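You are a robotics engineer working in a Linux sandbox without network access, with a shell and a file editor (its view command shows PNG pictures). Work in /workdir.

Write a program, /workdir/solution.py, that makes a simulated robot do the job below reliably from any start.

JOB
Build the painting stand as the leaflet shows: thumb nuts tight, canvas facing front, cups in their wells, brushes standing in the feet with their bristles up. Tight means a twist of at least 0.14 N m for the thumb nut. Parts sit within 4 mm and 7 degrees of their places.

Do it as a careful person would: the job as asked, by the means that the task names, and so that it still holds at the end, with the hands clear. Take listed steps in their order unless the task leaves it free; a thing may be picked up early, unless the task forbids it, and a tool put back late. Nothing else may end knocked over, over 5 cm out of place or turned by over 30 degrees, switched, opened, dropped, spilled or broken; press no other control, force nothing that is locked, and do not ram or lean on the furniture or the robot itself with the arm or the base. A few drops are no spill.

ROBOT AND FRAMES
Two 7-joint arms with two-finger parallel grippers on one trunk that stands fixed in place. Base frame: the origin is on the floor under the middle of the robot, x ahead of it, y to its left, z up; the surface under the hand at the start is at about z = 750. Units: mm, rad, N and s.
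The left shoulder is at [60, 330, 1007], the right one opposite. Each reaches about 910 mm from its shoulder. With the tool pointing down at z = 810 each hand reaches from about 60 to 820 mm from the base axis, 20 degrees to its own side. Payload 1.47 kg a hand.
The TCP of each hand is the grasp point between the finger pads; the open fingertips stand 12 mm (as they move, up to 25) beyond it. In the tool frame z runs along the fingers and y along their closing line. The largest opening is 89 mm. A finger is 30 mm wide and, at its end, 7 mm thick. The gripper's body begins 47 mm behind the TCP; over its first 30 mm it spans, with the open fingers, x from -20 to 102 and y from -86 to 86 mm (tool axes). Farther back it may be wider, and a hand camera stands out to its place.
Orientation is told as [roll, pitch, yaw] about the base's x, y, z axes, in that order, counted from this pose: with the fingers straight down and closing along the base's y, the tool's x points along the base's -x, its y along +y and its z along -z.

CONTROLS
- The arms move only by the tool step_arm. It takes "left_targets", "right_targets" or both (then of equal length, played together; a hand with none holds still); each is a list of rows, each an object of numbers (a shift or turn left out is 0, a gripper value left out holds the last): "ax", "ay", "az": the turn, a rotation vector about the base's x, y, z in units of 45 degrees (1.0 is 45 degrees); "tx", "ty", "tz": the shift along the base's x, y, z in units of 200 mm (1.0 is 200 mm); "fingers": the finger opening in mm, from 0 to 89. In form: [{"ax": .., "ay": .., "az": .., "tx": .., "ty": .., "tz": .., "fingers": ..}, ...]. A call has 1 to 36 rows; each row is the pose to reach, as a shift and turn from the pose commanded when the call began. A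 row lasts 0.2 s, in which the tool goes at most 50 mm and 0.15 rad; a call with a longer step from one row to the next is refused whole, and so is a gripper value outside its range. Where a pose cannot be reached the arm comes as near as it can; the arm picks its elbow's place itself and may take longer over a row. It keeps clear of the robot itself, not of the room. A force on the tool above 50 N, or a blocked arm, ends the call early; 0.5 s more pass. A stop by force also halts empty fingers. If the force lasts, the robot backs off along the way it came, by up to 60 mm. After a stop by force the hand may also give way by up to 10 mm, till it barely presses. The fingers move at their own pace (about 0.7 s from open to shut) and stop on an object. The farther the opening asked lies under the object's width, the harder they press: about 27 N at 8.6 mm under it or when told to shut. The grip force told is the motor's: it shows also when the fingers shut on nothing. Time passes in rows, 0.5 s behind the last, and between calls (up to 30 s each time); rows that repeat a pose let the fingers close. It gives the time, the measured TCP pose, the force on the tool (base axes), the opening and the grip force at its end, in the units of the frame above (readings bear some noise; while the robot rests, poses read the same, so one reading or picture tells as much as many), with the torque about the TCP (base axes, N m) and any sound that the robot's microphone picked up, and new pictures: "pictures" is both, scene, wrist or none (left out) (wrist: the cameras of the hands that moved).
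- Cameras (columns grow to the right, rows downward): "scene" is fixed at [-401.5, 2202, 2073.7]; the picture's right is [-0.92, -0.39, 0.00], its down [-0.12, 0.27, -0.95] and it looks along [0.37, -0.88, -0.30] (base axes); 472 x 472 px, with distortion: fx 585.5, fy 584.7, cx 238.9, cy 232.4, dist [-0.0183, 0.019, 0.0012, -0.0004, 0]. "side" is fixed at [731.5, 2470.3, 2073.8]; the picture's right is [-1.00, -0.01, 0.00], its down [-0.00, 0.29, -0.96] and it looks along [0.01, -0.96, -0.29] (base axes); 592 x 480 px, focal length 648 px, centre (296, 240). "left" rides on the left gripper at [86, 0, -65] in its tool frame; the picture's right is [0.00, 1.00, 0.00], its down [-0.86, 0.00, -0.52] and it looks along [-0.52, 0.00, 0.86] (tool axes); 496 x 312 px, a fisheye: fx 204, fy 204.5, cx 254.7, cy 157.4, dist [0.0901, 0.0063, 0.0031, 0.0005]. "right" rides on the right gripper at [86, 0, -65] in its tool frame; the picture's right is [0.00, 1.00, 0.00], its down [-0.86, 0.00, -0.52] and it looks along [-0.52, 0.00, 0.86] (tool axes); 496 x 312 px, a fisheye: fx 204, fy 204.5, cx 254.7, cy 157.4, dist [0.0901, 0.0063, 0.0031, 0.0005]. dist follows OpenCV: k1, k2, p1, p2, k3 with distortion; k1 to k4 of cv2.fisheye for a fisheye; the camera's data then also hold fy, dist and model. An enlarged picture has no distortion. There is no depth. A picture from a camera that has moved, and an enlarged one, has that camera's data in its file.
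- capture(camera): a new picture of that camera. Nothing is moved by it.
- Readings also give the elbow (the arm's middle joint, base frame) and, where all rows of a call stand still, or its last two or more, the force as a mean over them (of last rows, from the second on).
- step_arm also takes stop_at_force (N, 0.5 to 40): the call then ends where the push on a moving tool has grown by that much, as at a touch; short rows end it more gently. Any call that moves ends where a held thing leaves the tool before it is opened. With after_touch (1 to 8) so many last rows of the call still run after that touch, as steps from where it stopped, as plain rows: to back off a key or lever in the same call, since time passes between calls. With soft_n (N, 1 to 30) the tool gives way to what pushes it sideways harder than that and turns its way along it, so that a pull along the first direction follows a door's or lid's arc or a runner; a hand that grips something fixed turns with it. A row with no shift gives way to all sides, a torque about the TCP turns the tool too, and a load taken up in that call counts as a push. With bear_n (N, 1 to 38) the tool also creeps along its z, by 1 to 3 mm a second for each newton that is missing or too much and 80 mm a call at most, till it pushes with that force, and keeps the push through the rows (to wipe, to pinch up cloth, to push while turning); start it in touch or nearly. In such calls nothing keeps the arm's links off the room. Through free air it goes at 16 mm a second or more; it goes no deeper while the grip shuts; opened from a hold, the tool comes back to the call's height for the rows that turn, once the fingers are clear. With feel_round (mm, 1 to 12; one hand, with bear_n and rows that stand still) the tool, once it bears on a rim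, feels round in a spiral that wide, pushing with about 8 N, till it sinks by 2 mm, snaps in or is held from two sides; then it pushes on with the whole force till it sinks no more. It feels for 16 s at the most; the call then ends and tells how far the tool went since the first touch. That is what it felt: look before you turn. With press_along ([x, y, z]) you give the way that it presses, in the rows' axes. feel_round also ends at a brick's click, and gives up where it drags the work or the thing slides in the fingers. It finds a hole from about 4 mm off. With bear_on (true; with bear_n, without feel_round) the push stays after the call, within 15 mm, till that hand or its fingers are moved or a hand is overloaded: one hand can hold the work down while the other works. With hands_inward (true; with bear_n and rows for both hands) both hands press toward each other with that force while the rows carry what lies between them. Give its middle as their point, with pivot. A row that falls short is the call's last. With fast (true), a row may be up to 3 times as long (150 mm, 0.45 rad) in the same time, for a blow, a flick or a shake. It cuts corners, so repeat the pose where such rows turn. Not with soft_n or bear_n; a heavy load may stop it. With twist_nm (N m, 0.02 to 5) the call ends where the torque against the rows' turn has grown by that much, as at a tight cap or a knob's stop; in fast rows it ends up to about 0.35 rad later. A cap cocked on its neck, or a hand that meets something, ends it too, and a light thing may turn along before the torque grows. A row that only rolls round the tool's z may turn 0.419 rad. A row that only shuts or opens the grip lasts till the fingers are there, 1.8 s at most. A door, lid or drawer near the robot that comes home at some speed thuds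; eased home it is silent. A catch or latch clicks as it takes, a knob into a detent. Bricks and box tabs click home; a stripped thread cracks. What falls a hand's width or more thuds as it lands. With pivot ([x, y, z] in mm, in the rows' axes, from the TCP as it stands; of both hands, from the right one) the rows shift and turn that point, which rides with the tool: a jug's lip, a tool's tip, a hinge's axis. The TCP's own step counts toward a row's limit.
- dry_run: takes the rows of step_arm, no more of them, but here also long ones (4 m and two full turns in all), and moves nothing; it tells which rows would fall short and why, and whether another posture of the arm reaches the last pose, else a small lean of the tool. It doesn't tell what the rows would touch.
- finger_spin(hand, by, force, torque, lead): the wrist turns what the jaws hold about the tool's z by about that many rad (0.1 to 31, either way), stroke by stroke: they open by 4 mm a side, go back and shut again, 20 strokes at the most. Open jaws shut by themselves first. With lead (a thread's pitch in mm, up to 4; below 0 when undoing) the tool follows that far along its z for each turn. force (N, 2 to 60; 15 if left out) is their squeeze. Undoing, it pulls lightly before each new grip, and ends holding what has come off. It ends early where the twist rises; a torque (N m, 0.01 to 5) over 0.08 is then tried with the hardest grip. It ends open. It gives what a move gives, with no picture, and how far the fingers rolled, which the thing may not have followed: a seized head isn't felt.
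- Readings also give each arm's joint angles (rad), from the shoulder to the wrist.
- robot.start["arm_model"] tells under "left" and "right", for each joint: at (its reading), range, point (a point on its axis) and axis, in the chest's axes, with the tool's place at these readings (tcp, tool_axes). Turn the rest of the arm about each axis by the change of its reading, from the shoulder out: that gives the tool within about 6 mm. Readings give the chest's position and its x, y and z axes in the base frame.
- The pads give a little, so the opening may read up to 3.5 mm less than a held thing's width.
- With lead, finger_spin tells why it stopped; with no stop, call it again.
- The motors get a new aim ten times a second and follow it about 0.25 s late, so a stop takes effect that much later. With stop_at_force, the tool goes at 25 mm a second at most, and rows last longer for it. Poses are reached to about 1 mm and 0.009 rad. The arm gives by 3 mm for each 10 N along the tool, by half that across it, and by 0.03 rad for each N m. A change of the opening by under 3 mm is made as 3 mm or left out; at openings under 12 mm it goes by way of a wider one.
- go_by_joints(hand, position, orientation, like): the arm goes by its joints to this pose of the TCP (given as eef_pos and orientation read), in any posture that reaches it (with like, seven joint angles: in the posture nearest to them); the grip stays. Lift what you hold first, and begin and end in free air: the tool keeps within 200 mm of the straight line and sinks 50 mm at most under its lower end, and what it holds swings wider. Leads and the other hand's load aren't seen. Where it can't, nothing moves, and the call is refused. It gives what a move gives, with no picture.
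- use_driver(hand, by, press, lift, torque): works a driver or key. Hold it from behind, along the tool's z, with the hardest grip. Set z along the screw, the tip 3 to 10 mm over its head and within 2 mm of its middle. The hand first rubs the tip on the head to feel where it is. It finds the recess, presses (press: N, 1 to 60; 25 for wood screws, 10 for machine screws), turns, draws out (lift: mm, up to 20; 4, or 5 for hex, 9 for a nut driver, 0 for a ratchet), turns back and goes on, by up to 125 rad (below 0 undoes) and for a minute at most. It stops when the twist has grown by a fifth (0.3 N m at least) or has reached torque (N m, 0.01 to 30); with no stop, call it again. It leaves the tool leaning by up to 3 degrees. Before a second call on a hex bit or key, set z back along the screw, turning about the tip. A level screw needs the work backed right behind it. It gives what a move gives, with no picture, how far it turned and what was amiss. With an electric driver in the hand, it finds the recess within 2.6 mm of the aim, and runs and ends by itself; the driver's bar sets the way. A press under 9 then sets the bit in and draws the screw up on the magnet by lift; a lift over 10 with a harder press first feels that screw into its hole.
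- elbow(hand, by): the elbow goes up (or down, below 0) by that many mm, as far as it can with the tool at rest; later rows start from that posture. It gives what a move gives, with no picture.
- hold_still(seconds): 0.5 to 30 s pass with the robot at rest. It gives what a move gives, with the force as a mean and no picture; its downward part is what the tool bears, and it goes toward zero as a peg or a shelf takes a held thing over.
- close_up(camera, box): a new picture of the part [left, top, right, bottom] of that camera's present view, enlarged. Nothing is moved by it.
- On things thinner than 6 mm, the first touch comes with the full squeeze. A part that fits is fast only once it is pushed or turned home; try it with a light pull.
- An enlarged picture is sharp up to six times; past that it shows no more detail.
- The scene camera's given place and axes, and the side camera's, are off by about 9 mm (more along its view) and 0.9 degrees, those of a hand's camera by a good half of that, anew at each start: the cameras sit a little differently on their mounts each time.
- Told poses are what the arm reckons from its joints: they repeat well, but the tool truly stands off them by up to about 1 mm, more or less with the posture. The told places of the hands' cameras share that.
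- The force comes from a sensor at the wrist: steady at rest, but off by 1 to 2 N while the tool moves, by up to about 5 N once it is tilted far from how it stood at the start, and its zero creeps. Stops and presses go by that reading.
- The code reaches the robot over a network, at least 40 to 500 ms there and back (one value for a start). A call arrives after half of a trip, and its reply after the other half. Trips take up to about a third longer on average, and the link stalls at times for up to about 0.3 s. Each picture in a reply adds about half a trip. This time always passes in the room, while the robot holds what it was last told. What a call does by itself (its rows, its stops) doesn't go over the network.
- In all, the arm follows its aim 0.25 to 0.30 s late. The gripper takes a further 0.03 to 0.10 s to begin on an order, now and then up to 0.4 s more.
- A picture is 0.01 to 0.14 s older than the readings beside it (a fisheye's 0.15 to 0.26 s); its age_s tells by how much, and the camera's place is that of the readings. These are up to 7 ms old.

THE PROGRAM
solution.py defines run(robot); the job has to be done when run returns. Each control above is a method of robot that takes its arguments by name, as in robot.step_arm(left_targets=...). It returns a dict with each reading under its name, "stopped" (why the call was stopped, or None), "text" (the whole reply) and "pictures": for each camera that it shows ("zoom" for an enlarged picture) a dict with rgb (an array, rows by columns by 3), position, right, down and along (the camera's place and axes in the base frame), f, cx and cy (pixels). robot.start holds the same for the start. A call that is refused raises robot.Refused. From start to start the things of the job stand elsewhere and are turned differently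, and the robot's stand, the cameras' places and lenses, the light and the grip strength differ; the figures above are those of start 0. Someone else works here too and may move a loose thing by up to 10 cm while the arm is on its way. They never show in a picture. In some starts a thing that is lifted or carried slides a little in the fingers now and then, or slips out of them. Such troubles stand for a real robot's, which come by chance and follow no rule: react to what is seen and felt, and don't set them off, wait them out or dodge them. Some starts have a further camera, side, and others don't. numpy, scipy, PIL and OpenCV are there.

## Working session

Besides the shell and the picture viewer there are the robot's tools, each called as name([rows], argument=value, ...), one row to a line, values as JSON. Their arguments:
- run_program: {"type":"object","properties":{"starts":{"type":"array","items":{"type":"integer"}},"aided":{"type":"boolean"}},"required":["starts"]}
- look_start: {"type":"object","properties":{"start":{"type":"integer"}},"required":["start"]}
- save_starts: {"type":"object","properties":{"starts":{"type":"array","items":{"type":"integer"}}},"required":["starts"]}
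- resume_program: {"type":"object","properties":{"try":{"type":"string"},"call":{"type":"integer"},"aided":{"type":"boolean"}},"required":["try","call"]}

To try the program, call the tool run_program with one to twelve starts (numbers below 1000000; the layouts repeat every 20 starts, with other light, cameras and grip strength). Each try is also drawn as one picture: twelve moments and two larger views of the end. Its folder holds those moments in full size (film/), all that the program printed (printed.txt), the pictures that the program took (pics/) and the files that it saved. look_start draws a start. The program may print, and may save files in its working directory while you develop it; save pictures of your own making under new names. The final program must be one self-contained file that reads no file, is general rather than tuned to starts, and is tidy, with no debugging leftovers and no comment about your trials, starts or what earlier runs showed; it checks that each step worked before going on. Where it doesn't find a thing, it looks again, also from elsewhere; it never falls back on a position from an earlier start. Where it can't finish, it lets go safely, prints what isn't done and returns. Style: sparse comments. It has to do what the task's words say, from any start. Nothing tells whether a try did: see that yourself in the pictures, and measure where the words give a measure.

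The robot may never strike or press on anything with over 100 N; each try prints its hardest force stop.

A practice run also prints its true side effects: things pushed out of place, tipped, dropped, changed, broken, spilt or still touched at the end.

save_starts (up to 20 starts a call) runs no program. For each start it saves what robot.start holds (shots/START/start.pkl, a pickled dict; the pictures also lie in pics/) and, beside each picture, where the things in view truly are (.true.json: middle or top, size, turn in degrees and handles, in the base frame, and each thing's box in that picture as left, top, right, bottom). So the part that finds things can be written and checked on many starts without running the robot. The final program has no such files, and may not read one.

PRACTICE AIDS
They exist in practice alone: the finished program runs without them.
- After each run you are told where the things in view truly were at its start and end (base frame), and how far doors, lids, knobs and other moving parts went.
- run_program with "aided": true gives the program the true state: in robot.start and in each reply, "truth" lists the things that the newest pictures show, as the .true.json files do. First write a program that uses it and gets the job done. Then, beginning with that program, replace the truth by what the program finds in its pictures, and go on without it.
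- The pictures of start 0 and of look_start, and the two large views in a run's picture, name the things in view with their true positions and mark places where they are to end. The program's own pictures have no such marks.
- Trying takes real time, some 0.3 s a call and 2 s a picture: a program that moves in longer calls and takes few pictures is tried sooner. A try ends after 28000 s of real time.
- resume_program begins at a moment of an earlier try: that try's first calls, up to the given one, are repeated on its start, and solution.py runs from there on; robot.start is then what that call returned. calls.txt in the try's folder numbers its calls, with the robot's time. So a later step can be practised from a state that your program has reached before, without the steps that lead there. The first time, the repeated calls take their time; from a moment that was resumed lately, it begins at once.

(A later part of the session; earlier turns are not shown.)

```bash
cd /workdir && cat src/00_head.py src/60_look.py
```

```text
"""Builds the painting stand of the leaflet with two arms and their hand cameras.

Lengths are in mm, angles in rad, forces in N. A pose is a 4 x 4 matrix in the base frame.
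"""
import contextlib
import copy
import functools
import itertools
import warnings

import cv2
import numpy as np
from scipy.sparse.csgraph import dijkstra
from scipy.spatial.transform import Rotation

warnings.filterwarnings('ignore', 'Gimbal lock')

HANDS = ('left', 'right')
X, Y, Z = np.eye(3)
DEG = np.pi / 180


# ---------------------------------------------------------------- geometry

def turn(vector):
    return cv2.Rodrigues(np.asarray(vector, float))[0]


def turn_of(R):
    return Rotation.from_matrix(R[:3, :3]).as_rotvec()


def pose(p=(0, 0, 0), R=None):
    T = np.eye(4)
    T[:3, 3] = p
    if R is not None:
        T[:3, :3] = R
    return T


def spin(vector):
    return pose(R=turn(vector))


def inv(T):
    return pose(-T[:3, :3].T @ T[:3, 3], T[:3, :3].T)


def apply(T, points):
    return np.asarray(points, float) @ T[:3, :3].T + T[:3, 3]


def nudged(T, twist):
    """T shifted and turned about its own origin, both in base axes."""
    return pose(T[:3, 3] + twist[:3], turn(twist[3:]) @ T[:3, :3])


def twist_between(A, B):
    return np.r_[B[:3, 3] - A[:3, 3], turn_of(B[:3, :3] @ A[:3, :3].T)]


def norm(v):
    return np.linalg.norm(v, axis=-1)


def unit(v):
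    v = np.asarray(v, float)
    return v / (norm(v)[..., None] + 1e-12)


def cross(a, b):
    return a[..., [1, 2, 0]] * b[..., [2, 0, 1]] - a[..., [2, 0, 1]] * b[..., [1, 2, 0]]


def angle(a, b):
    return np.arccos(np.clip(np.sum(unit(a) * unit(b), axis=-1), -1, 1))


CORNERS = np.array(list(itertools.product((-1., 1.), repeat=3)))


class Boxes:
    """A set of oriented boxes."""

    def __init__(self, centre=(), half=(), axes=None):
        self.centre = np.asarray(centre, float).reshape(-1, 3)
        self.half = np.asarray(half, float).reshape(-1, 3)
        self.axes = np.tile(np.eye(3), (len(self.half), 1, 1)) if axes is None else np.asarray(axes)

    @staticmethod
    def spans(*spans):
        s = np.array(spans, float).reshape(-1, 3, 2)
        return Boxes(s.mean(2), np.abs(s[..., 1] - s[..., 0]) / 2)

    @staticmethod
    def join(sets):
        sets = [Boxes()] + list(sets)
        return Boxes(*(np.concatenate([getattr(s, k) for s in sets]) for k in ('centre', 'half', 'axes')))

    def __len__(self):
        return len(self.half)

    def __add__(self, other):
        return Boxes.join([self, other])

    def __getitem__(self, which):
        return Boxes(self.centre[which], self.half[which], self.axes[which].reshape(-1, 3, 3))

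    def at(self, T):
        return Boxes(apply(T, self.centre), self.half, T[:3, :3] @ self.axes)

    def grown(self, by):
        return Boxes(self.centre, np.maximum(self.half + by, 0.01), self.axes)

    def corners(self):
        return (self.centre[:, None] + (CORNERS * self.half[:, None]) @ self.axes.transpose(0, 2, 1)).reshape(-1, 3)

    def distance(self, points):
        """From each point to each box."""
        local = (np.asarray(points)[None] - self.centre[:, None]) @ self.axes
        return norm(np.maximum(np.abs(local) - self.half[:, None], 0)).T

    def crossings(self, points, eye):
        """Per box, point and axis: at what share of the way to the eye the box's two faces are passed."""
        start = (points[None] - self.centre[:, None]) @ self.axes
        ray = (eye - points)[None] @ self.axes
        ray[np.abs(ray) < 1e-9] = 1e-9
        a, b = (-self.half[:, None] - start) / ray, (self.half[:, None] - start) / ray
        return np.minimum(a, b), np.maximum(a, b)

    def hides(self, points, eye):
        if not len(self) or not len(points):
            return np.zeros(len(points), bool)
        enter, leave = self.crossings(points, eye)
        enter = enter.max(2)
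        return ((leave.min(2) > np.maximum(enter, 0)) & (enter < 1)).any(0)

    def first_hits(self, points, eye):
        """Per point, the height at which a look at it from the eye first meets a box, and the number of that face."""
        share, face = np.zeros((2, len(points)))
        for k in range(len(self)):
            (enter,), (leave,) = self[[k]].crossings(points, eye)
            last = functools.reduce(np.minimum, leave.T)
            nearer = (last > functools.reduce(np.maximum, enter.T, share)) & (last < 1)
            share[nearer], face[nearer] = last[nearer], 3 * k + leave[nearer].argmin(1)
        return points[:, 2] + share * (eye[2] - points[:, 2]), face

    def gaps(self, other, limit=40.0):
        """Per box, a lower bound of its distance to the other set; below 0 where they overlap."""
        out = np.full(len(self), float(limit))
        if not len(self) or not len(other):
            return out
        i, j = np.nonzero(other.distance(self.centre) - norm(self.half)[:, None] < limit)
        if not len(i):
            return out
        A, a, b = self.axes[i].transpose(0, 2, 1), self.half[i], other.half[j]
        R = A @ other.axes[j]
        t = np.einsum('nij,nj->ni', A, other.centre[j] - self.centre[i])
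        M = np.abs(R)
        gap = np.maximum((np.abs(t) - a - np.einsum('nij,nj->ni', M, b)).max(1),
                         (np.abs(np.einsum('ni,nij->nj', t, R)) - b - np.einsum('ni,nij->nj', a, M)).max(1))
        p, q = [1, 2, 0], [2, 0, 1]
        across = (np.abs(t[:, q, None] * R[:, p] - t[:, p, None] * R[:, q])
                  - a[:, p, None] * M[:, q] - a[:, q, None] * M[:, p]
                  - b[:, None, p] * M[:, :, q] - b[:, None, q] * M[:, :, p])
        length = np.sqrt(np.maximum(1 - R ** 2, 1e-12))
        gap = np.maximum(gap, np.where(length > 0.05, across / length, -1e9).max((1, 2)))
        np.minimum.at(out, i, gap)
        return out

    def gap(self, other, limit=40.0):
        return self.gaps(other, limit).min(initial=limit)


# ---------------------------------------------------------------- looking

class Rig:
    """The robot and what it knows of the room."""

    def __init__(self, robot):
        self.robot = robot
        self.arms = [Arm(self, name, robot.start) for name in HANDS]
        self.parts, self.beam, self.props, self.pushes = [], None, Boxes(), []
        self.fixed = self.bed = self.hiding = self.level = self.middle = self.sheet = None

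    def furnish(self, clutter=0.0):
        """Sets out the board, the jig and the leaflet around the beam, and unknown things up to that height.
        Till the leaflet is found, a wide berth behind the board is left for it."""
        self.middle = self.beam.place.copy()
        self.level = pose(self.middle, turn(turn_of(self.beam.T)[2] * Z))
        sheet, wide = (self.level @ pose((158, 50, -BOARD)), 285) if self.sheet is None else (self.sheet, 214)
        easel = (Boxes.spans(((-2, 30), (-wide, wide), (0, 308))).at(SHEET_LEAN)
                 + Boxes.spans(((2, 210), (-wide, wide), (0, 6)), ((70, 210), (-wide, wide), (0, 110))))
        around = Boxes.spans(((-BOARD_X, BOARD_X), (-BOARD_Y, BOARD_Y), (-30, -TOUCH)), ((-31, 31), (-47, 47), (-5, 12)),
                             ((-25, 25), (-127, 127), (-5, 12)), ((-2000, 2000), (-2000, 2000), (-500, clutter - BOARD - TOUCH)))
        trunk = Boxes.spans(((-80, 60), (-70, 70), (700, 1560)), *[((-10, 130), (y - 70, y + 70), (700, 1000)) for y in (-330, 330)])
        self.fixed = around.at(self.level) + easel.at(sheet) + trunk
        jig = [span for s in (-1, 1) for span in (((s * 25, s * 30), (-45, 45), (-5, 11)), ((-24, 24), (s * 121, s * 126), (-5, 11)))]
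        self.bed = self.hiding = Boxes.spans(*jig, ((1 - BOARD_X, BOARD_X - 1), (1 - BOARD_Y, BOARD_Y - 1), (-30, -1.5)),
                                             ((-2000, 2000), (-2000, 2000), (-500, -1.5 - BOARD))).at(self.level)
        if self.sheet is not None:
            self.hiding = self.bed + Boxes.spans(((3, 5), (-208, 208), (8, 298))).at(self.sheet @ SHEET_LEAN)

    def ground(self, spot):
        """The height of the board or the table there."""
        x, y = apply(inv(self.beam.T), np.r_[spot[:2], self.middle[2]])[:2]
        return self.middle[2] - (0 if abs(x) < BOARD_X and abs(y) < BOARD_Y else BOARD)

    def blind(self, *parts):
        """What can hide these parts."""
        return Boxes.join([self.hiding] + [p.kind.opaque.at(p.T) for p in self.parts if p not in parts])


TABLE, TABLE_X, BOARD, BOARD_X, BOARD_Y = 750.0, 215.0, 12.0, 134.0, 440.0
CLUTTER, TOUCH, LEVEL = 112.0, 0.8, 1e-5
SHEET_LEAN = spin(28 * DEG * Y)
GRID = np.array([(0, 100.4 * k, z) for k in range(-2, 3) for z in range(16, 277, 8)]
                + [(0, y, 13 + 88 * k) for k in range(4) for y in range(-196, 200, 8)])


def open_up(arm):
    """Opens the empty hand as far as there is room, which clears its camera's view."""
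    boxes = Room(arm).boxes
    for opening in () if arm.load else (OPEN, 60.0, 40.0):
        if opening > arm.width + 8 and hand_boxes(opening).at(arm.T).gap(boxes) > 5:
            arm.grip(opening)


def park(arm):
    spot = np.array([300, 400 * arm.side, arm.rig.middle[2] + 330])
    if norm(arm.T[:3, 3] - spot) < 30:
        return
    poses = np.array([pose(spot, turn(t * DEG * Z) @ TOOL_DOWN) for t in (0, 60, -60, 120, -120)])
    q, cost = reachable(arm, poses, Room(arm), arm.q)
    travel(arm, q.reshape(-1, 7)[(cost + 2 * strides(q, arm.q)).argmin()])
    open_up(arm)


def visit(arm, postures):
    """Goes to the first of the postures that a way leads to; tells whether there was one."""
    for q in itertools.islice(postures, 3):
        try:
            travel(arm, q)
            return True
        except NoWay:
            pass
    return False


def camera_axes(azimuth, elevation, roll=0, dip=0):
    """Of a camera that looks from that side and height (degrees), rolled and dipped."""
    a, e = azimuth * DEG, elevation * DEG
    along = -np.array([np.cos(e) * np.cos(a), np.cos(e) * np.sin(a), np.sin(e)])
    right = unit(cross(Z, along))
    return np.c_[right, cross(along, right), along] @ turn(roll * DEG * Z) @ turn(dip * DEG * X), along


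def look_from(arm, cameras):
    """Puts the camera at one of these poses, by choice an early one; tells whether it could."""
    room = Room(arm)
    q, cost = reachable(arm, np.array(cameras) @ inv(CAMERA), room, arm.q)
    q, cost = q.reshape(-1, 7), (cost + strides(q, arm.q) + np.arange(len(q))[:, None]).ravel()
    cost[room.gaps(q, arm.boxes) < 30] = np.inf
    return visit(arm, (q[k] for k in np.argsort(cost) if np.isfinite(cost[k])))


def find_beam(rig):
    """Finds the base beam; gives the arm that saw it best."""
    for spot in (None, (330, 200), (450, 130), (250, 300)):
        found = []
        for arm in rig.arms:
            if spot:
                arm.move(raised(arm.aim, max(TABLE + 380 - arm.aim[2, 3], 0)))
                arm.move(pose((spot[0], spot[1] * arm.side, TABLE + 380), TOOL_DOWN))
            view = arm.whole_view()
            for _, T in Chart([view], TABLE + BOARD + 14, (250, -400), (850, 400)).suggest(KIT['beam'], Z, lambda _: TABLE + BOARD, 4):
                T = T @ spin(np.pi * Z) if T[0, 0] < 0 else T
                beam, *ledges = [settled(KIT[name], T @ F, [view], Boxes(), 9, None, (12, 12, 2, 0.01, 0.01, 0.1)) for name, F in
                                 (('beam', np.eye(4)), ('ledge', pose(7 * Z)), ('ledge', pose(7 * Z, turn(np.pi * Z))))]
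                if beam.score > max(0.7, *(ledge.score for ledge in ledges)):
                    found.append((beam.worth, pose(np.r_[beam.T[:2, 3], TABLE + BOARD], turn(turn_of(beam.T)[2] * Z)), arm))
        dev.log('beam', [(round(float(w)), T[:3, 3].round().tolist(), a.name) for w, T, a in found])
        if found:
            _, T, arm = max(found, key=lambda f: f[0])
            rig.beam = Part(KIT['beam'], T)
            rig.beam.built = True
            rig.parts.append(rig.beam)
            rig.furnish(CLUTTER)
            return arm
    raise Trouble('the base beam is not in sight')


def calibrate(arm):
    """Finds how the camera sits on its mount and how it tints, from views of the beam from many sides."""
    rig = arm.rig
    beam, views = rig.beam, []
    halves = [Boxes.spans(((-24, 24), y, (0, BEAM_TOP))).corners() for y in ((-120, 0), (0, 120))]
    park(arm.other)
    for azimuth, *others in ((180, 85, 0, -20), (180, 35, 0, 0), (110, 40, 0, 0), (90, 88, 0, -20), (180, 70, 180, 0)):
        axes, along = camera_axes(arm.side * azimuth, *others)
        if look_from(arm, [pose(apply(beam.T, BEAM_TOP * Z) - far * along, axes) for far in (210, 250, 290)]):
            views += arm.close_ups(*[apply(beam.T, half) for half in halves])
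            body = Body(beam.kind, beam.T, (8, 8, 1, LEVEL, LEVEL, 0.02))
            fit([body], views, rig.blind(beam), 12 if len(views) < 7 else 5, mounts=True)
            beam.T = body.T
            dev.log('calibrate', arm.name, twist_between(np.eye(4), arm.eye.mount) * dev.K, beam.place, body.score)
    top = apply(beam.T, [(x, y, BEAM_TOP) for x in (-17, -12, 12, 17) for y in range(-80, 81, 10)])
    rgb = np.concatenate([view.sample(uv[view.inside(uv)][None])[0] for view in views
                          for uv in [view.project(top)] if view.inside(uv).any()] + [np.zeros((0, 3))])
    if (rgb[:, 0] < 240).sum() > 20:
        arm.eye.tint = np.median(chroma(rgb[rgb[:, 0] < 240], PAINTS['beech']), 1)
    body = Body(beam.kind, raised(beam.T, TABLE + BOARD - beam.place[2]), (8, 8, 0.5, LEVEL, LEVEL, 0.02))
    traces = fit([body], views, rig.blind(beam), 1.5, (0.4, 0.001), True)
    dev.draw('calibrate', traces, views)
    dev.log('calibrated', arm.name, twist_between(np.eye(4), arm.eye.mount) * dev.K, body.T[:3, 3], turn_of(body.T) * 1e3, body.score, arm.eye.tint)
    if len(views) < 6 or body.score < 0.6:
        raise Trouble(f'the {arm.name} camera could not be lined up on the base beam')
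    beam.T = beam.home = body.T
    rig.furnish(CLUTTER)


def place_of_sheet(views, near):
    """The pose of the leaflet's foot at which its printed grid meets the most dark lines, and the share that does."""
    lines = []
    for view in views:
        grey = cv2.GaussianBlur(view.rgb.min(2).astype(np.float32), (0, 0), 0.8)
        paper = cv2.morphologyEx(grey, cv2.MORPH_CLOSE, np.ones((7, 7)))
        lines.append(np.clip(((paper - grey) / (paper + 30) - 0.03) / 0.06, 0, 1).astype(np.float32))
    for spans, slack in (((45, 130, 0.2), 7), ((9, 9, 0.03), 3)):
        steps = [np.arange(-span, span + 1e-6, slack * size) for span, size in zip(spans, (0.5, 0.5, 0.003))]
        poses = np.array([near @ pose((x, y, 0), turn(yaw * Z)) for x, y, yaw in itertools.product(*steps)])
        wide = [cv2.blur(cv2.dilate(line, np.ones((slack, slack))), (3, 3)) for line in lines]
        shares = []
        for some in np.array_split(poses @ SHEET_LEAN, len(poses) // 300 + 1):
            points = (GRID @ some[:, :3, :3].transpose(0, 2, 1) + some[:, None, :3, 3]).reshape(-1, 3)
            met = [cv2.remap(line, view.project(points).reshape(len(some), -1, 2).astype(np.float32), None, cv2.INTER_LINEAR)
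                   for view, line in zip(views, wide)]
            shares += list(np.max(met, 0).mean(1))
        near = poses[np.argmax(shares)]
    return near, max(shares)


def find_leaflet(rig):
    """Finds where the leaflet stands behind the board."""
    near = rig.level @ pose((175, 50, -BOARD))
    grid = apply(near @ SHEET_LEAN, GRID)
    spot, views = grid.mean(0), []
    eyes = spot + sphere_of_eyes((25, 40), (380,))
    for arm in nearest_first(rig, spot):
        park(arm.other)
        if visit(arm, vantages(arm, spot, eyes, 4 * unit(eyes - spot)[:, 0], Room(arm), grid[::9])):
            views += arm.close_ups(*[around(spot + y * Y, 140) for y in (-140, 0, 140)])
            dev.keep('leaflet', (rig, views))
            sheet, share = place_of_sheet(views, near)
            dev.log('leaflet', twist_between(near, sheet) * dev.K, share)
            if share > 0.45:
                rig.sheet = sheet
                return


def overlook(arm, spot):
    """Views of the table around the spot from straight above; none if the arm can't get there."""
    above = np.r_[spot[:2], arm.rig.middle[2]]
    cameras = [pose(above + shift, camera_axes(180 + yaw * arm.side, 89, 0, -18)[0])
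               for shift in ((-20, 0, 430), (-60, 0, 400), (-120, 40 * arm.side, 380)) for yaw in (0, 25)]
    if not look_from(arm, cameras):
        return []
    arm.rest()
    return [arm.zoom(np.array([arm.lens['cx'] + column, row]), 60) for column in (-112, 0, 112) for row in (60, 172)]


def around(spot, radius):
    return spot + radius * np.r_[np.eye(3), -np.eye(3)]


def nearest_first(rig, spot):
    return sorted(rig.arms, key=lambda arm: norm(arm.chain.point[0] - spot))


def search(rig, kinds, spots, wary=True):
    """Looks from above at one group of spots after another till parts of all these kinds are found; tells whether they
    were. If wary, a doubtful find counts only once a close look bears it out."""
    kinds, sights, phantoms = list(kinds), [], []
    for group in spots:
        for spot in group:
            for arm in nearest_first(rig, spot):
                park(arm.other)
                sights.append(overlook(arm, spot))
                if sights[-1]:
                    break
        dev.keep('survey', (rig, sights))
        least, allowed = FAINT if wary else LIKELY, len(phantoms) + 2
        for body in recognise(kinds, sights, rig):
            part = Part(body.shape, body.T)
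            if body.score < least or len(phantoms) == allowed:
                continue
            if (part.kind not in kinds or overlap(part.kind, part.T, [(p.kind, p.T) for p in rig.parts])
                    or any(norm(part.place - b.T[:3, 3]) < 10 and body.score < b.score + 0.1 for b in phantoms)):
                continue
            part.found_at(body)
            rig.parts.append(part)
            dev.log('found', part.kind.name, part.place, body.T[2, :3], body.score, body.lead / body.count, part.flat, part.sure)
            if wary and not part.sure and not inspect(rig, part):
                rig.parts.remove(part)
                phantoms.append(body)
                continue
            kinds.remove(part.kind)
            if part.flat and part.boxes.corners()[:, 2].min() > rig.middle[2] + part.kind.perch - 3 and not wary:
                rig.props += part.kind.props_at(part.T)
        if not kinds:
            break
    return not kinds


def whole_table(rig):
    return [[rig.middle + (x, y, 0) for x, y in group] for group in (
        ((0, 130), (0, 390), (0, -130), (0, -390)), ((170, -220), (170, -430)), ((170, 430), (-110, 250), (-110, -250)))]


def looks_at(rig, part):
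    """Close-ups of a part from one side after another, each chosen to show its outline and its holes anew."""
    spot = part.place.copy()
    eyes = spot + sphere_of_eyes((35, 55, 80), (150 + 0.6 * norm(part.kind.high),))
    rims = apply(part.T, part.kind.table[part.kind.table[:, 13] > 0, :3])
    cost = np.zeros(len(eyes))
    for spots, radius in ((spot[None], 999), (rims, 1.5)) if len(rims) else ((spot[None], 999),):
        seen = in_sight(part, spots, radius, eyes, rig.blind(part))
        cost -= np.log((seen + 1) / (seen.max() + 1))
    if part.kind.name == 'canvas':
        cost += 2 * unit(eyes - spot) @ part.T[:3, 0]
    for arm in nearest_first(rig, spot):
        park(arm.other)
        while visit(arm, vantages(arm, spot, eyes, cost, Room(arm), part.boxes.corners())):
            yield arm.close_ups(np.r_[part.boxes.corners(), around(spot, 35)])
            way = unit(apply(arm.T, CAMERA[:3, 3]) - spot)
            cost += 4 * np.maximum(unit(eyes - spot) @ way - 0.6, 0)


def close_looks(rig, part, count=2):
    return sum(itertools.islice(looks_at(rig, part), count), [])


def inspect(rig, part):
    """Takes close looks at how a loose part lies, more of them while that is in doubt; tells whether it is there."""
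    others, looks, views = Boxes.join(p.kind.opaque.at(p.T) for p in rig.parts if p is not part), looks_at(rig, part), []
    for _ in range(2):
        views += sum(itertools.islice(looks, 2), [])
        body = Finder(rig, views, others, True).best_pose(part.kind, part.T, True)
        dev.keep('inspect', (rig, part, views))
        dev.draw('inspect', body.traces, views)
        dev.log('inspect', part.kind.name, twist_between(part.T, body.T) * dev.K, body.score, body.lead / (body.count + 1), body.flat, body.T[2, :3])
        if body.score < 0.3 or is_sure(body):
            break
    if body.score > LIKELY:
        part.found_at(body)
        part.sure = part.inspected = True
    return body.score > LIKELY
```

```bash
cd /workdir && cat src/35_find.py src/36_hunt.py
```

```text
# ---------------------------------------------------------------- finding parts in pictures

CELL = 2.0
SURE, LIKELY, FAINT = 0.8, 0.55, 0.42
FLAT, LOOSE = (6, 6, 0.1, 1e-4, 1e-4, 0.1), (12, 12, 4, 0.1, 0.1, 0.1)


def up_to(axis):
    """A turn that brings this axis of a part to the top."""
    return spin(np.pi * X) if axis[2] < -0.9 else spin(unit(cross(axis, Z)) * angle(axis, Z))


class Chart:
    """The views of one station laid flat on a level plane: colours, and how the edges run."""

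    def __init__(self, views, level, low, high):
        self.station, self.level, self.low = views[0].station, level, np.asarray(low, float)
        x, y = np.meshgrid(*[np.arange(a, b, CELL) for a, b in zip(low, high)], indexing='ij')
        self.points = points = np.c_[x.ravel(), y.ravel(), np.full(x.size, level)]
        layers, depth = np.zeros(x.shape + (5,), np.float32), np.zeros(x.shape)
        for view in views:
            uv = view.project(points)
            blur = 0.4 * CELL * view.f[0] / (self.station.T[2, 3] - level)
            rgb = cv2.remap(cv2.GaussianBlur(view.rgb.astype(np.float32), (0, 0), blur),
                            uv.reshape(*x.shape, 2).astype(np.float32), None, cv2.INTER_LINEAR)
            log = np.log(rgb + 30)
            log = 2 * log - log.mean(2, keepdims=True)
            gx, gy = cv2.Sobel(log, -1, 0, 1) / 4, cv2.Sobel(log, -1, 1, 0) / 4
            xx, yy, xy = (gx * gx).mean(2), (gy * gy).mean(2), (gx * gy).mean(2)
            inside = cv2.distanceTransform(view.inside(uv).reshape(x.shape).astype(np.uint8), cv2.DIST_C, 3)
            better = inside > np.maximum(depth, 1)
            layers[better] = np.dstack([rgb, np.dstack([xx - yy, 2 * xy]) / (xx + yy + 0.15 ** 2)[..., None]])[better]
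            depth[better] = inside[better]
        self.rgb, self.edges, self.shown = layers[..., :3], cv2.GaussianBlur(layers[..., 3:], (0, 0), 0.7), depth > 3

    def colour(self, paint, rest=Z):
        """How like the paint each cell looks. Steel looks darker than the ground if it stands, brighter if it lies."""
        if paint == 'linen':
            return sky_blue(self.rgb, self.station.eye.tint)
        like = likeness(self.rgb, paint, self.station.eye.tint)
        if paint == 'steel':
            grey = self.rgb.mean(2) + 5
            darker = np.log(cv2.medianBlur(grey.clip(0, 255).astype(np.uint8), 25) / grey + 1e-3)
            like = like * np.clip(darker / (0.2 if rest[2] else -0.2), 0, 1)
        return like

    def suggest(self, kind, rest, ground, most=5):
        """Rough poses at which the part, lying with that axis up, would match, each with its merit."""
        R = up_to(rest)
        corners = apply(R, kind.solid.corners())
        top, length = corners[:, 2].max(), norm(corners[:, :2]).max()
        P, tangent, out, weight, sort = kind.seen_from(3000 * rest + 1e-3, 6000)
        P, tangent = (apply(R, v) @ (1, 1j, 0) for v in (P, tangent))
        normal = 1j * tangent * np.sign((apply(R, out) @ (1, -1j, 0) * 1j * tangent).real)
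        weight = weight * np.where(sort == 0, 1, 0.4)
        weight, painted = weight / weight.sum(), (sort == 0) / max((sort == 0).sum(), 1)
        eye = self.station.T[:3, 3]
        z = 0.7 * kind.perch - corners[:, 2].min()
        scale = (eye[2] - self.level) / (eye[2] - self.level + 14 - z - top)
        half = int(scale * (length + 6) / CELL) + 1
        layers = np.dstack([self.edges, self.colour(kind.paint, rest)]).astype(np.float32)
        layers = cv2.copyMakeBorder(layers, half, half, half, half, cv2.BORDER_CONSTANT)
        upright = kind.round and abs(rest[2]) > 0.9
        yaws = np.linspace(0, np.pi, 1 if upright else int(np.pi * length / 6) + 3, endpoint=False)
        best, best_yaw = np.full(self.rgb.shape[:2], -9.0), np.zeros(self.rgb.shape[:2])
        for yaw in yaws:
            spun = np.exp(1j * yaw)
            cells = [(scale * (P + d * normal) * spun / CELL).round() for d in (0, -3, 4)]
            rows, columns = (int(max(np.abs(f(c)).max() for c in cells)) for f in (np.real, np.imag))
            pattern = np.zeros((2 * rows + 1, 2 * columns + 1, 3), np.float32)
            double = (normal * spun) ** 2 * weight
            for cell, layer, amount in ((0, 0, double.real), (0, 1, double.imag), (1, 2, 0.4 * painted),
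                                        (2, 2, (1.5 if kind.paint == 'linen' else -0.2) * painted)):
                np.add.at(pattern[..., layer], (cells[cell].real.astype(int) + rows, cells[cell].imag.astype(int) + columns), amount)
            merit = cv2.matchTemplate(layers[half - rows:len(layers) - half + rows, half - columns:layers.shape[1] - half + columns],
                                      pattern, cv2.TM_CCORR)
            best_yaw[merit > best] = yaw
            best = np.maximum(best, merit)
        peaks = np.argwhere(best >= cv2.dilate(best, np.ones((13, 13))))
        found = []
        for i, j in peaks[np.argsort(-best[tuple(peaks.T)])[:most]]:
            xy = eye[:2] + (self.low + CELL * np.array([i, j]) - eye[:2]) / scale
            found.append((best[i, j], pose(np.r_[xy, ground(xy) + z], turn(best_yaw[i, j] * Z)) @ R))
        return found


@functools.cache
def lookalikes(kind):
    """The turns that leave a part's rough outline as it is but not the part itself."""
    size, found = kind.high - kind.low, []
    for R in sorted(Rotation.create_group('O').as_matrix().round(), key=lambda R: -np.trace(R)):
        T = pose(kind.heart) @ pose(R=R) @ pose(-kind.heart)
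        if (np.abs(np.log(np.abs(R) @ size / size)) < 0.4).all() and not any(
                np.allclose(T, F @ S, atol=1e-6) for F in found for S in kind.turns):
            found.append(T)
    return found


def showing(views, kind, T):
    corners = apply(T, np.r_[kind.solid.corners(), [np.zeros(3)]])
    return [view for view in views if view.inside(view.project(corners), -20).any()]


def painting(T, views, blind):
    """How much of the canvas's front is blue, and how much brighter its upper half, the sky, is; None if unseen."""
    grid = np.array([(-8, y, z) for y in range(-66, 67, 12) for z in range(-42, 43, 12)])
    points, colours, heights = apply(T, grid), [np.zeros((0, 3))], []
    for view in views:
        eye, uv = view.station.T[:3, 3], view.project(points)
        seen = view.inside(uv) & ~(blind + view.station.blind).hides(points, eye)
        if seen.any() and unit(eye - T[:3, 3]) @ T[:3, 0] < -0.15:
            colours.append(view.sample(uv[seen][None])[0])
            heights += list(grid[seen, 2])
    rgb, upper = np.concatenate(colours), np.array(heights) > 0
    if min(upper.sum(), (~upper).sum()) < 8:
        return None
    return sky_blue(rgb, views[0].station.eye.tint).mean(), np.log((rgb[upper].mean() + 5) / (rgb[~upper].mean() + 5))


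def colours_at(points, views, blind):
    """The colours at some groups of points, from each view that shows a group's first point."""
    found = [np.zeros((0, points.shape[1], 3))]
    for view in views:
        uv = view.project(points.reshape(-1, 3)).reshape(len(points), -1, 2)
        seen = view.inside(uv[:, 0]) & ~(blind + view.station.blind).hides(points[:, 0], view.station.T[:3, 3])
        if seen.any():
            found.append(view.sample(uv[seen]))
    return np.concatenate(found)


def filling(kind, T, views, blind):
    """How well the colours inside the part's outline suit it."""
    like = np.concatenate([likeness(colours_at(apply(T, kind.core)[:, None], [view], blind), kind.paint, view.station.eye.tint)
                           for view in views] + [np.zeros((0, 1))])
    return np.minimum(3 * like, 1).sum() / max(len(like), 1)


def shine(T, views, blind):
    """How much of a cup's rim stands out as a bright line."""
    ring = [[(r * np.cos(t), r * np.sin(t), 14.2) for r in (14.7, 14.2, 15.2, 12.5, 17)] for t in np.arange(0, 360, 10) * DEG]
    grey = colours_at(apply(T, ring), views, blind + KIT['cup'].opaque.at(T)).mean(2) + 10
    return np.clip(np.log(grey[:, :3].max(1) / grey[:, 3:].min(1)) / 0.2, 0, 1) @ (grey[:, :3].max(1) > 1.03 * grey[:, 3:].max(1)) / (len(grey) + 5)


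def gleam(T, views, blind):
    """How much of a lying cup's wall shows bright, even stripes that stop at its ends."""
    marks = [np.zeros(3)]
    for view in views:
        eye = apply(inv(T), view.station.T[:3, 3])
        stripes = [[(15 * np.cos(t), 15 * np.sin(t), z) for z in (0, -10, -5, 5, 10, -17.5, 17.5)]
                   for t in np.arctan2(eye[1], eye[0]) + np.linspace(-0.6, 0.6, 9)]
        rgb = colours_at(apply(T, stripes), [view], blind)
        wall, ends = np.split(np.log(rgb.mean(2) + 10), [5], 1)
        marks.append(np.clip((wall.min(1) - ends.max(1)) / 0.15, 0, 1) * np.clip(2 - np.ptp(wall, axis=1) / 0.1, 0, 1)
                     * likeness(rgb[:, 0], 'steel', view.station.eye.tint, 1.5))
    return np.concatenate(marks).mean()


def settled(kind, T, views, blind, reach, sway=None, sigma=LOOSE):
    body, views = Body(kind, T, sigma), showing(views, kind, T)
    body.traces = fit([body], views, blind + kind.props_at(T), reach, sway) if views else []
    if kind.name == 'canvas':
        blue, sky = painting(body.T, views, blind) or (0.12, 0.02 * body.T[2, 2])
        body.score *= min(0.6 + 2 * blue, 1.15)
        body.worth += body.count * min(blue, 0.3) * (2 + np.sign(sky))
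    elif kind.name != 'cup':
        body.credit(min(filling(kind, body.T, views, blind) - 0.8, 0))
    elif body.T[2, 2] > 0.7:
        body.credit(0.5 * (shine(body.T, views, blind) - 0.6))
    elif body.T[2, 2] < -0.7:
        body.credit(0.5 * (0.2 - shine(body.T @ spin(np.pi * X), views, blind)) - 0.1)
    elif views and norm(views[0].station.T[:3, 3] - T[:3, 3]) > 280:
        body.credit(0.6 * (gleam(body.T, views, blind) - 0.3))
    return body


def askew(kind, T):
    """Twists to the ways in which a part seen at T might lie instead: higher, lower, leaning on something, or toppled."""
    way, size, shifts = kind.way(T), kind.high - kind.low, [6 * Z, 12 * Z]
    if size.max() > 60:
        shifts += [13 * way, 0.8 * size.min() * T[:3, size.argmin()]]
        leans = [22 * way, 45 * way, 13 * cross(Z, way)]
    else:
        ways = [turn(a * DEG * Z) @ way for a in (0, 45, 90, 135)]
        shifts += [15 * way for way in ways]
        leans = [lean * way for way in ways for lean in (26, 85)[:len(kind.rests)]]
    return [side * twist for twist in [np.r_[shift, 0, 0, 0] for shift in shifts]
            + [np.r_[0, 0, 0, lean * DEG] for lean in leans] for side in (1, -1)]


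def laid_flat(kind, T, level, falling=False):
    """The pose in which the part rests squarely at that level: the nearest one, or the one that it would fall into."""
    axis = np.argmax(np.abs(T[2, :3]) / (kind.high - kind.low) ** falling)
    up = T[:3, axis] * np.sign(T[2, axis])
    flat = nudged(T, np.r_[0, 0, 0, unit(cross(up, Z)) * angle(up, Z)])
    return raised(flat, level - apply(flat, kind.solid.corners())[:, 2].min())


def is_sure(body):
    return body.score > SURE and body.lead > 0.05 * body.count


def merit_of(body):
    return body.worth + 0.05 * body.count * body.flat


class Finder:
    """Works out from some views, near or far ones, how a loose part lies among the other things.
    Seen from near by, it may be threaded on them."""

    def __init__(self, rig, views, others, near):
        self.views, self.ground, self.near = views, rig.ground, near
        self.blind, self.bed = rig.hiding + others, rig.bed + others
        self.firm = rig.bed if near else self.bed

    def settle(self, kind, T, reach, flat=False):
        """The fit that begins at T, marked down as far as the part would float or sink into something."""
        sway = (0.8, 0.003) if self.near else (0.6, 0.0015) if flat else (0.4, 0.0007)
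        body = settled(kind, T, self.views, self.blind, reach, sway, FLAT if flat else LOOSE)
        solid = kind.solid.at(body.T)
        floats, sinks = solid.gap(self.bed) - kind.perch - 6, -solid.gap(self.firm)
        body.credit(-0.025 * max(floats, 2 * sinks if self.near else sinks - 3, 0))
        body.flat = flat
        return body

    def grounded(self, body):
        """The body lying flat on the board, the table or its props, if the views allow that."""
        kind = body.shape
        lowest = apply(body.T, kind.solid.corners())[:, 2].min()
        level = max(self.ground(point) for point in apply(body.T, 0.8 * kind.core))
        flats = [self.settle(kind, laid_flat(kind, body.T, level + perch), 4, True)
                 for perch in {0, kind.perch} if abs(level + perch - lowest) < 14 and body.score > 0.35]
        flat = max(flats, key=merit_of, default=body)
        return flat if flat.score > body.score - 0.06 else body

    def among_lookalikes(self, body):
        """The best of the body and its lookalikes. Its lead tells by how much it beats the next."""
        turns = lookalikes(body.shape)[1:] if body.score > 0.2 else []
        body.worth += 0.01 * body.count
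        rivals = sorted([body] + [self.settle(body.shape, body.T @ F, 5) for F in turns], key=merit_of, reverse=True)
        best, *rest = sorted([self.grounded(rival) for rival in rivals[:3]], key=merit_of, reverse=True)
        best.lead = merit_of(best) - merit_of(rest[0]) if rest else np.inf
        return best

    def best_pose(self, kind, T, thorough):
        """The pose near T that the views bear out best."""
        plain = rival = self.settle(kind, T, 9)
        best = self.among_lookalikes(plain)
        for twist in askew(kind, T) if thorough and best.score < 0.9 else ():
            if rival.score < 0.9:
                rival = max(rival, self.settle(kind, nudged(T, twist), 8), key=merit_of)
        return best if rival is plain else max(best, self.among_lookalikes(rival), key=merit_of)


def overlap(kind, T, others):
    """Whether the part would take up room that one of the others has."""
    return kind.solid.grown(-2).at(T).gap(Boxes.join(o.solid.at(at) for o, at in others), 1) < -1


def chart_of(sight, rig):
    """The chart of one station's views, lined up on the base beam where that shows."""
    beam, station = Body(rig.beam.kind, rig.beam.T, (0.01, 0.01, 0.01, 1e-5, 1e-5, 1e-5)), sight[0].station
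    fit([beam], showing(sight, beam.shape, beam.T), rig.blind(rig.beam), 6, (1.0, 0.004))
    dev.log('registered', station.sway * dev.K, beam.score, beam.count, level=1)
    if beam.score > 0.7:
        station.told = station.T @ inv(station.eye.mount)
    station.sway, below = np.zeros(6), station.T[:2, 3]
    return Chart(sight, rig.middle[2] + 10, below - (250, 230), below + (330, 230))


def recognise(kinds, sights, rig):
    """Looks for parts of these kinds in the views of some stations: as they come in the kit, then lying on any face,
    then fallen anyhow. Gives the bodies found beyond doubt and, after them, the doubtful ones, the best first."""
    views, charts = sum(sights, []), [chart_of(sight, rig) for sight in sights if sight]
    taken = [(p.kind, p.T) for p in rig.parts]
    wanted, found, doubtful, hints = list(kinds), [], [], {kind: [] for kind in kinds}
    for effort in range(3 if charts else 0):
        for kind in dict.fromkeys(wanted):
            others = Boxes.join(k.opaque.at(at) for k, at in taken)
            if effort < 2:
                hints[kind] += [hint for rest in (kind.rests[:1], kind.rests[1:])[effort] for chart in charts
                                for hint in chart.suggest(kind, rest, rig.ground)]
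                poses = [T for _, T in sorted(hints[kind], key=lambda hint: -hint[0])]
            else:
                poses = hunt(kind, charts, rig.hiding + rig.props + others, rig.middle)
            seen = []
            for T in poses:
                if kind not in wanted or len(seen) > 3 + effort + wanted.count(kind):
                    break
                if overlap(kind, T, taken) and effort < 2 or any(
                        norm(T[:3, 3] - S[:3, 3]) < 12 and abs(T[2, :3] @ S[2, :3]) > 0.9 for S in seen):
                    continue
                seen.append(T)
                if effort == 1 and not kind.perch:
                    T = raised(T, rig.middle[2] - BOARD / 2 - rig.ground(T[:3, 3]))
                body = Finder(rig, views, others, False).best_pose(kind, T, effort == 1 or effort == 2 and len(seen) < 3)
                dev.log('   try', kind.name, effort, T[:3, 3].round(), body.T[:3, 3].round(), body.T[2, :3], body.score, body.count, body.lead, level=1)
                odd = kind.paint == 'steel' and abs(body.T[2, 2]) < 0.5 or kind.name == 'block' and not body.flat
                if body.count < 50 or overlap(kind, body.T, taken):
                    continue
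                if body.score > SURE + 0.1 * odd:
                    wanted.remove(kind)
                    found.append(body)
                    taken.append((kind, body.T))
                else:
                    doubtful.append(body)
    return found + sorted(doubtful, key=lambda b: 0.15 * (abs(b.T[2, :3] @ b.shape.rests[0]) < 0.5) - b.score)


# ---------------------------------------------------------------- parts that lie in any odd way

BLURS = (3.0, 1.5, 0.5)


@functools.cache
def hull_of(kind):
    """A part's rough edges: points, the normals of the two faces at each, and the length that each stands for."""
    a, b, c = kind.high - np.abs(kind.heart) * Z
    outline = ([(a * np.cos(t), a * np.sin(t)) for t in np.arange(0, 360, 45) * DEG] if kind.round
               else [(-a, -b), (a, -b), (a, b), (-a, b)])
    table = np.array(Shape(kind.paint, max(a, b, c) / 6).prism(outline, 2, -c, c).rows)
    return table[:, :3] + kind.heart, table[:, 6:9], table[:, 9:12], table[:, 14] ** 2 / (table[:, 14] ** 2).sum()


class Clues:
    """The edges and colours in a chart that the known things don't account for."""

    def __init__(self, chart, kind, known, middle):
        self.kind, self.eye, self.points, size = kind, chart.station.T[:3, 3], chart.points, chart.shown.shape
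        top, face = (known + chart.station.blind).first_hits(self.eye + 1.2 * (chart.points - self.eye), self.eye)
        self.top, board, tint = top.reshape(size), middle[2], chart.station.eye.tint
        ahead = self.eye[0] - middle[0] + (chart.points[:, 0].reshape(size) - self.eye[0]) * (self.eye[2] - self.top) / (self.eye[2] - chart.level)
        printed = (ahead > BOARD_X + 20) & (self.top > board - 8) & (kind.high.max() < 30)
        seams = cv2.morphologyEx(face.reshape(size), cv2.MORPH_GRADIENT, np.ones((3, 3))) > 0
        useful = chart.shown & (ahead > 8 - TABLE_X) & ~printed
        bare = (cv2.dilate((seams | (self.top > board + 1)).astype(np.uint8), np.ones((5, 5))) == 0) & useful
        paint = chart.colour(kind.paint)
        if kind.paint in ('steel', 'linen'):
            log, on_board = np.log(chart.rgb + 10), self.top > board - 4
            usual = [np.median(log[zone], 0) if zone.any() else 0 for zone in (bare & on_board, bare & ~on_board)]
            change = log - np.where(on_board[..., None], *usual)
            odd = np.clip(change.mean(2) / 0.2 - 0.75, 0, 1) * likeness(chart.rgb, kind.paint, tint)
            paint = np.max([paint, odd, np.clip(np.abs(change).max(2) / 0.3 - 1.5, 0, kind.paint == 'linen')], 0)
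        rim = (np.abs(np.abs(ahead) - BOARD_X + 3) < 8) & (self.top < board + 1)
        edges = chart.edges * (~seams & ~rim & useful)[..., None]
        self.odds = (paint * bare * 3 + norm(edges)).ravel() ** 2 + 1e-9
        self.chart, self.bare, self.layers = chart, bare, {}
        for blur in BLURS:
            wide = cv2.GaussianBlur(edges, (0, 0), blur) * np.hypot(1, 0.7 * blur) @ (1, 1j)
            self.layers[blur] = [np.pad(layer[1:-1, 1:-1], 1).ravel()
                                 for layer in (wide, cv2.GaussianBlur((paint - 0.3) * bare, (0, 0), blur))]
        (x, y), deep = (self.eye[:2] - chart.low) / CELL, (self.eye[2] - chart.level) / CELL
        self.lens = np.array([(deep, 0, -x), (0, deep, -y), (0, 0, -1)]) @ pose(-self.eye)[:3]

    def cell(self, spots):
        rows, columns = self.top.shape
        return np.clip(spots.real + 0.5, 0, rows - 1).astype(int) * columns + np.clip(spots.imag + 0.5, 0, columns - 1).astype(int)

    def stripes(self):
        """Poses of a lying cup under the best of the short bright stripes, with their merits."""
        log, yaws, merits = cv2.GaussianBlur(np.log(self.chart.rgb.mean(2) + 10), (0, 0), 0.7), np.arange(0, 180, 15) * DEG, []
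        for yaw in yaws:
            steps = np.array([-9, 0, 9, -20, 20, 6 + 10j, 6 - 10j, -6 + 10j, -6 - 10j]) * np.exp(1j * yaw) / CELL
            wall, rest = np.split(np.array([np.roll(log, (round(s.real), round(s.imag)), (0, 1)) for s in steps]), [3])
            merits.append(wall.min(0) - rest.max(0))
        best = np.max(merits, 0) * likeness(self.chart.rgb, 'steel', self.chart.station.eye.tint, 1.5)
        best *= cv2.erode(self.bare.astype(np.uint8), np.ones((3, 3)))
        for i, j in np.argwhere((best > 0.06) & (best >= cv2.dilate(best, np.ones((13, 13))))):
            ray = self.points.reshape(*best.shape, 3)[i, j] - self.eye
            top = self.eye + ray * (self.top[i, j] + 30 - self.eye[2]) / ray[2]
            yield best[i, j], pose(top - 14 * Z, turn(yaws[np.argmax([m[i, j] for m in merits])] * Z)) @ up_to(X)

    def merits(self, poses, blur):
        """How well the part's outline would suit the clues at each of the poses."""
        points, first, second, lengths = hull_of(self.kind)
        eyes = ((self.eye - poses[:, :3, 3])[:, None] @ poses[:, :3, :3])[:, 0]
        facing, other = (eyes @ n.T > (points * n).sum(1) for n in (first, second))
        k, j = np.nonzero(facing != other)
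        lenses = (self.lens @ poses).astype(np.float32)
        ends = [(lenses @ np.c_[p, np.ones(len(p))].T.astype(np.float32))[k, :, j].T
                for p in (points, points + unit(cross(first, second)))]
        spots, ahead = ((u + 1j * v) / np.maximum(w, 30) for u, v, w in ends)
        step = np.abs(ahead - spots) + 1e-6
        out = (ahead - spots) / step * np.where(facing[k, j], -1j, 1j)
        edges, paint = self.layers[blur]
        at = self.cell(spots)
        suits = ((edges[at] * np.conj(out * out)).real - 0.15 + 0.6 * paint[self.cell(spots - 1.2 * out)]
                 - 0.3 * np.maximum(paint[self.cell(spots + (2 + blur) * out)], 0))
        seen = self.eye[2] - ends[0][2] > self.top.ravel()[at] - 4
        return np.bincount(k, suits * seen * lengths[j] * np.minimum(step * CELL, 1), len(poses))


def strewn(clue, known, count, random):
    """Random poses at which the part would cover one of the clues and lie on the known things."""
    points, low = hull_of(clue.kind)[0], clue.points[0]
    heights = known.first_hits(clue.points - 60 * Z, low + 1e5 * Z)[0].reshape(clue.top.shape)
    faces = Rotation.create_group('O').as_matrix()
    area = 1 / (np.abs(faces[:, 2]) @ clue.kind.high)
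    leans = random.normal(size=(count, 3)) * (1, 1, 0) * random.choice((0, 0.15, 0.4, 0.9), (count, 1))
    R = ((Rotation.from_rotvec(random.uniform(-np.pi, np.pi, (count, 1)) * Z) * Rotation.from_rotvec(leans)).as_matrix()
         @ faces[random.choice(24, count, p=area / area.sum())])
    rays = clue.points[random.choice(len(clue.odds), count, p=clue.odds / clue.odds.sum())] - clue.eye
    hull = points[::2] @ R.transpose(0, 2, 1)
    pins = hull[np.arange(count), random.integers(hull.shape[1], size=count)]
    perched, place = random.random(count) < 0.75, rays + clue.eye - pins
    for _ in range(3):
        under = heights.ravel()[clue.cell((place[:, None] + hull - low) @ (1, 1j, 0) / CELL)]
        z = (np.where(perched[:, None], under, np.median(under, 1, keepdims=True)) - hull[..., 2]).max(1)
        place = clue.eye + rays * ((z + pins[:, 2] - clue.eye[2]) / rays[:, 2])[:, None] - pins
    return np.concatenate([np.concatenate([R, place[..., None]], 2), np.tile(np.eye(4)[3:], (count, 1, 1))], 1)


def fittest(kind, poses, merits, count, apart):
    """The best poses that lie apart from each other."""
    shapes = np.c_[poses[:, :3, 3], ((poses[:, :3, :3] * kind.high ** 2) @ poses[:, :3, :3].transpose(0, 2, 1)).reshape(-1, 9) / (2 * norm(kind.high))]
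    left, kept = np.argsort(-merits)[:20 * count], []
    while len(left) and len(kept) < count:
        kept.append(left[0])
        left = left[norm(shapes[left] - shapes[left[0]]) > apart]
    return poses[kept]


def hunt(kind, charts, known, middle):
    """Rough poses, the best first, at which the part might lie, however it has fallen."""
    random, clues = np.random.default_rng(len(charts)), [Clues(chart, kind, known, middle) for chart in charts]

    def merits(poses, blur):
        return np.concatenate([sum(clue.merits(some, blur) for clue in clues) for some in np.array_split(poses, len(poses) // 2000 + 1)])

    poses = np.concatenate([strewn(clue, known, 12000, random) for clue in clues])
    levers = np.maximum(np.sqrt(norm(kind.high) ** 2 - kind.high ** 2), 12)
    for blur, count in zip(BLURS, (150, 60, 24)):
        poses = fittest(kind, poses, merits(poses, blur), count, 5 * blur + 4)
        for _ in range(14):
            twists = random.normal(size=(len(poses), 24, 6)) * blur * random.lognormal(-0.2, 0.8, (len(poses), 24, 6))
            twists[:, 0] = 0
            tries = np.repeat(poses, 24, 0)
            tries[:, :3, :3] = tries[:, :3, :3] @ Rotation.from_rotvec(twists.reshape(-1, 6)[:, 3:] / levers).as_matrix()
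            tries[:, :3, 3] += twists.reshape(-1, 6)[:, :3]
            poses = tries[24 * np.arange(len(poses)) + merits(tries, blur).reshape(-1, 24).argmax(1)]
    poses = fittest(kind, poses, merits(poses, BLURS[-1]), 6, 10)
    dev.log('hunt', kind.name, *[f'{T[:3, 3].round()} {m:.2f}' for T, m in zip(poses, merits(poses, BLURS[-1]))], level=1)
    stripes = sorted((s for clue in clues if kind.name == 'cup' for s in clue.stripes()), key=lambda s: -s[0])
    dev.log('stripes', *[f'{T[:3, 3].round()} {m:.2f}' for m, T in stripes[:8]], level=1)
    return [T for _, T in stripes[:3]] + list(poses)
```

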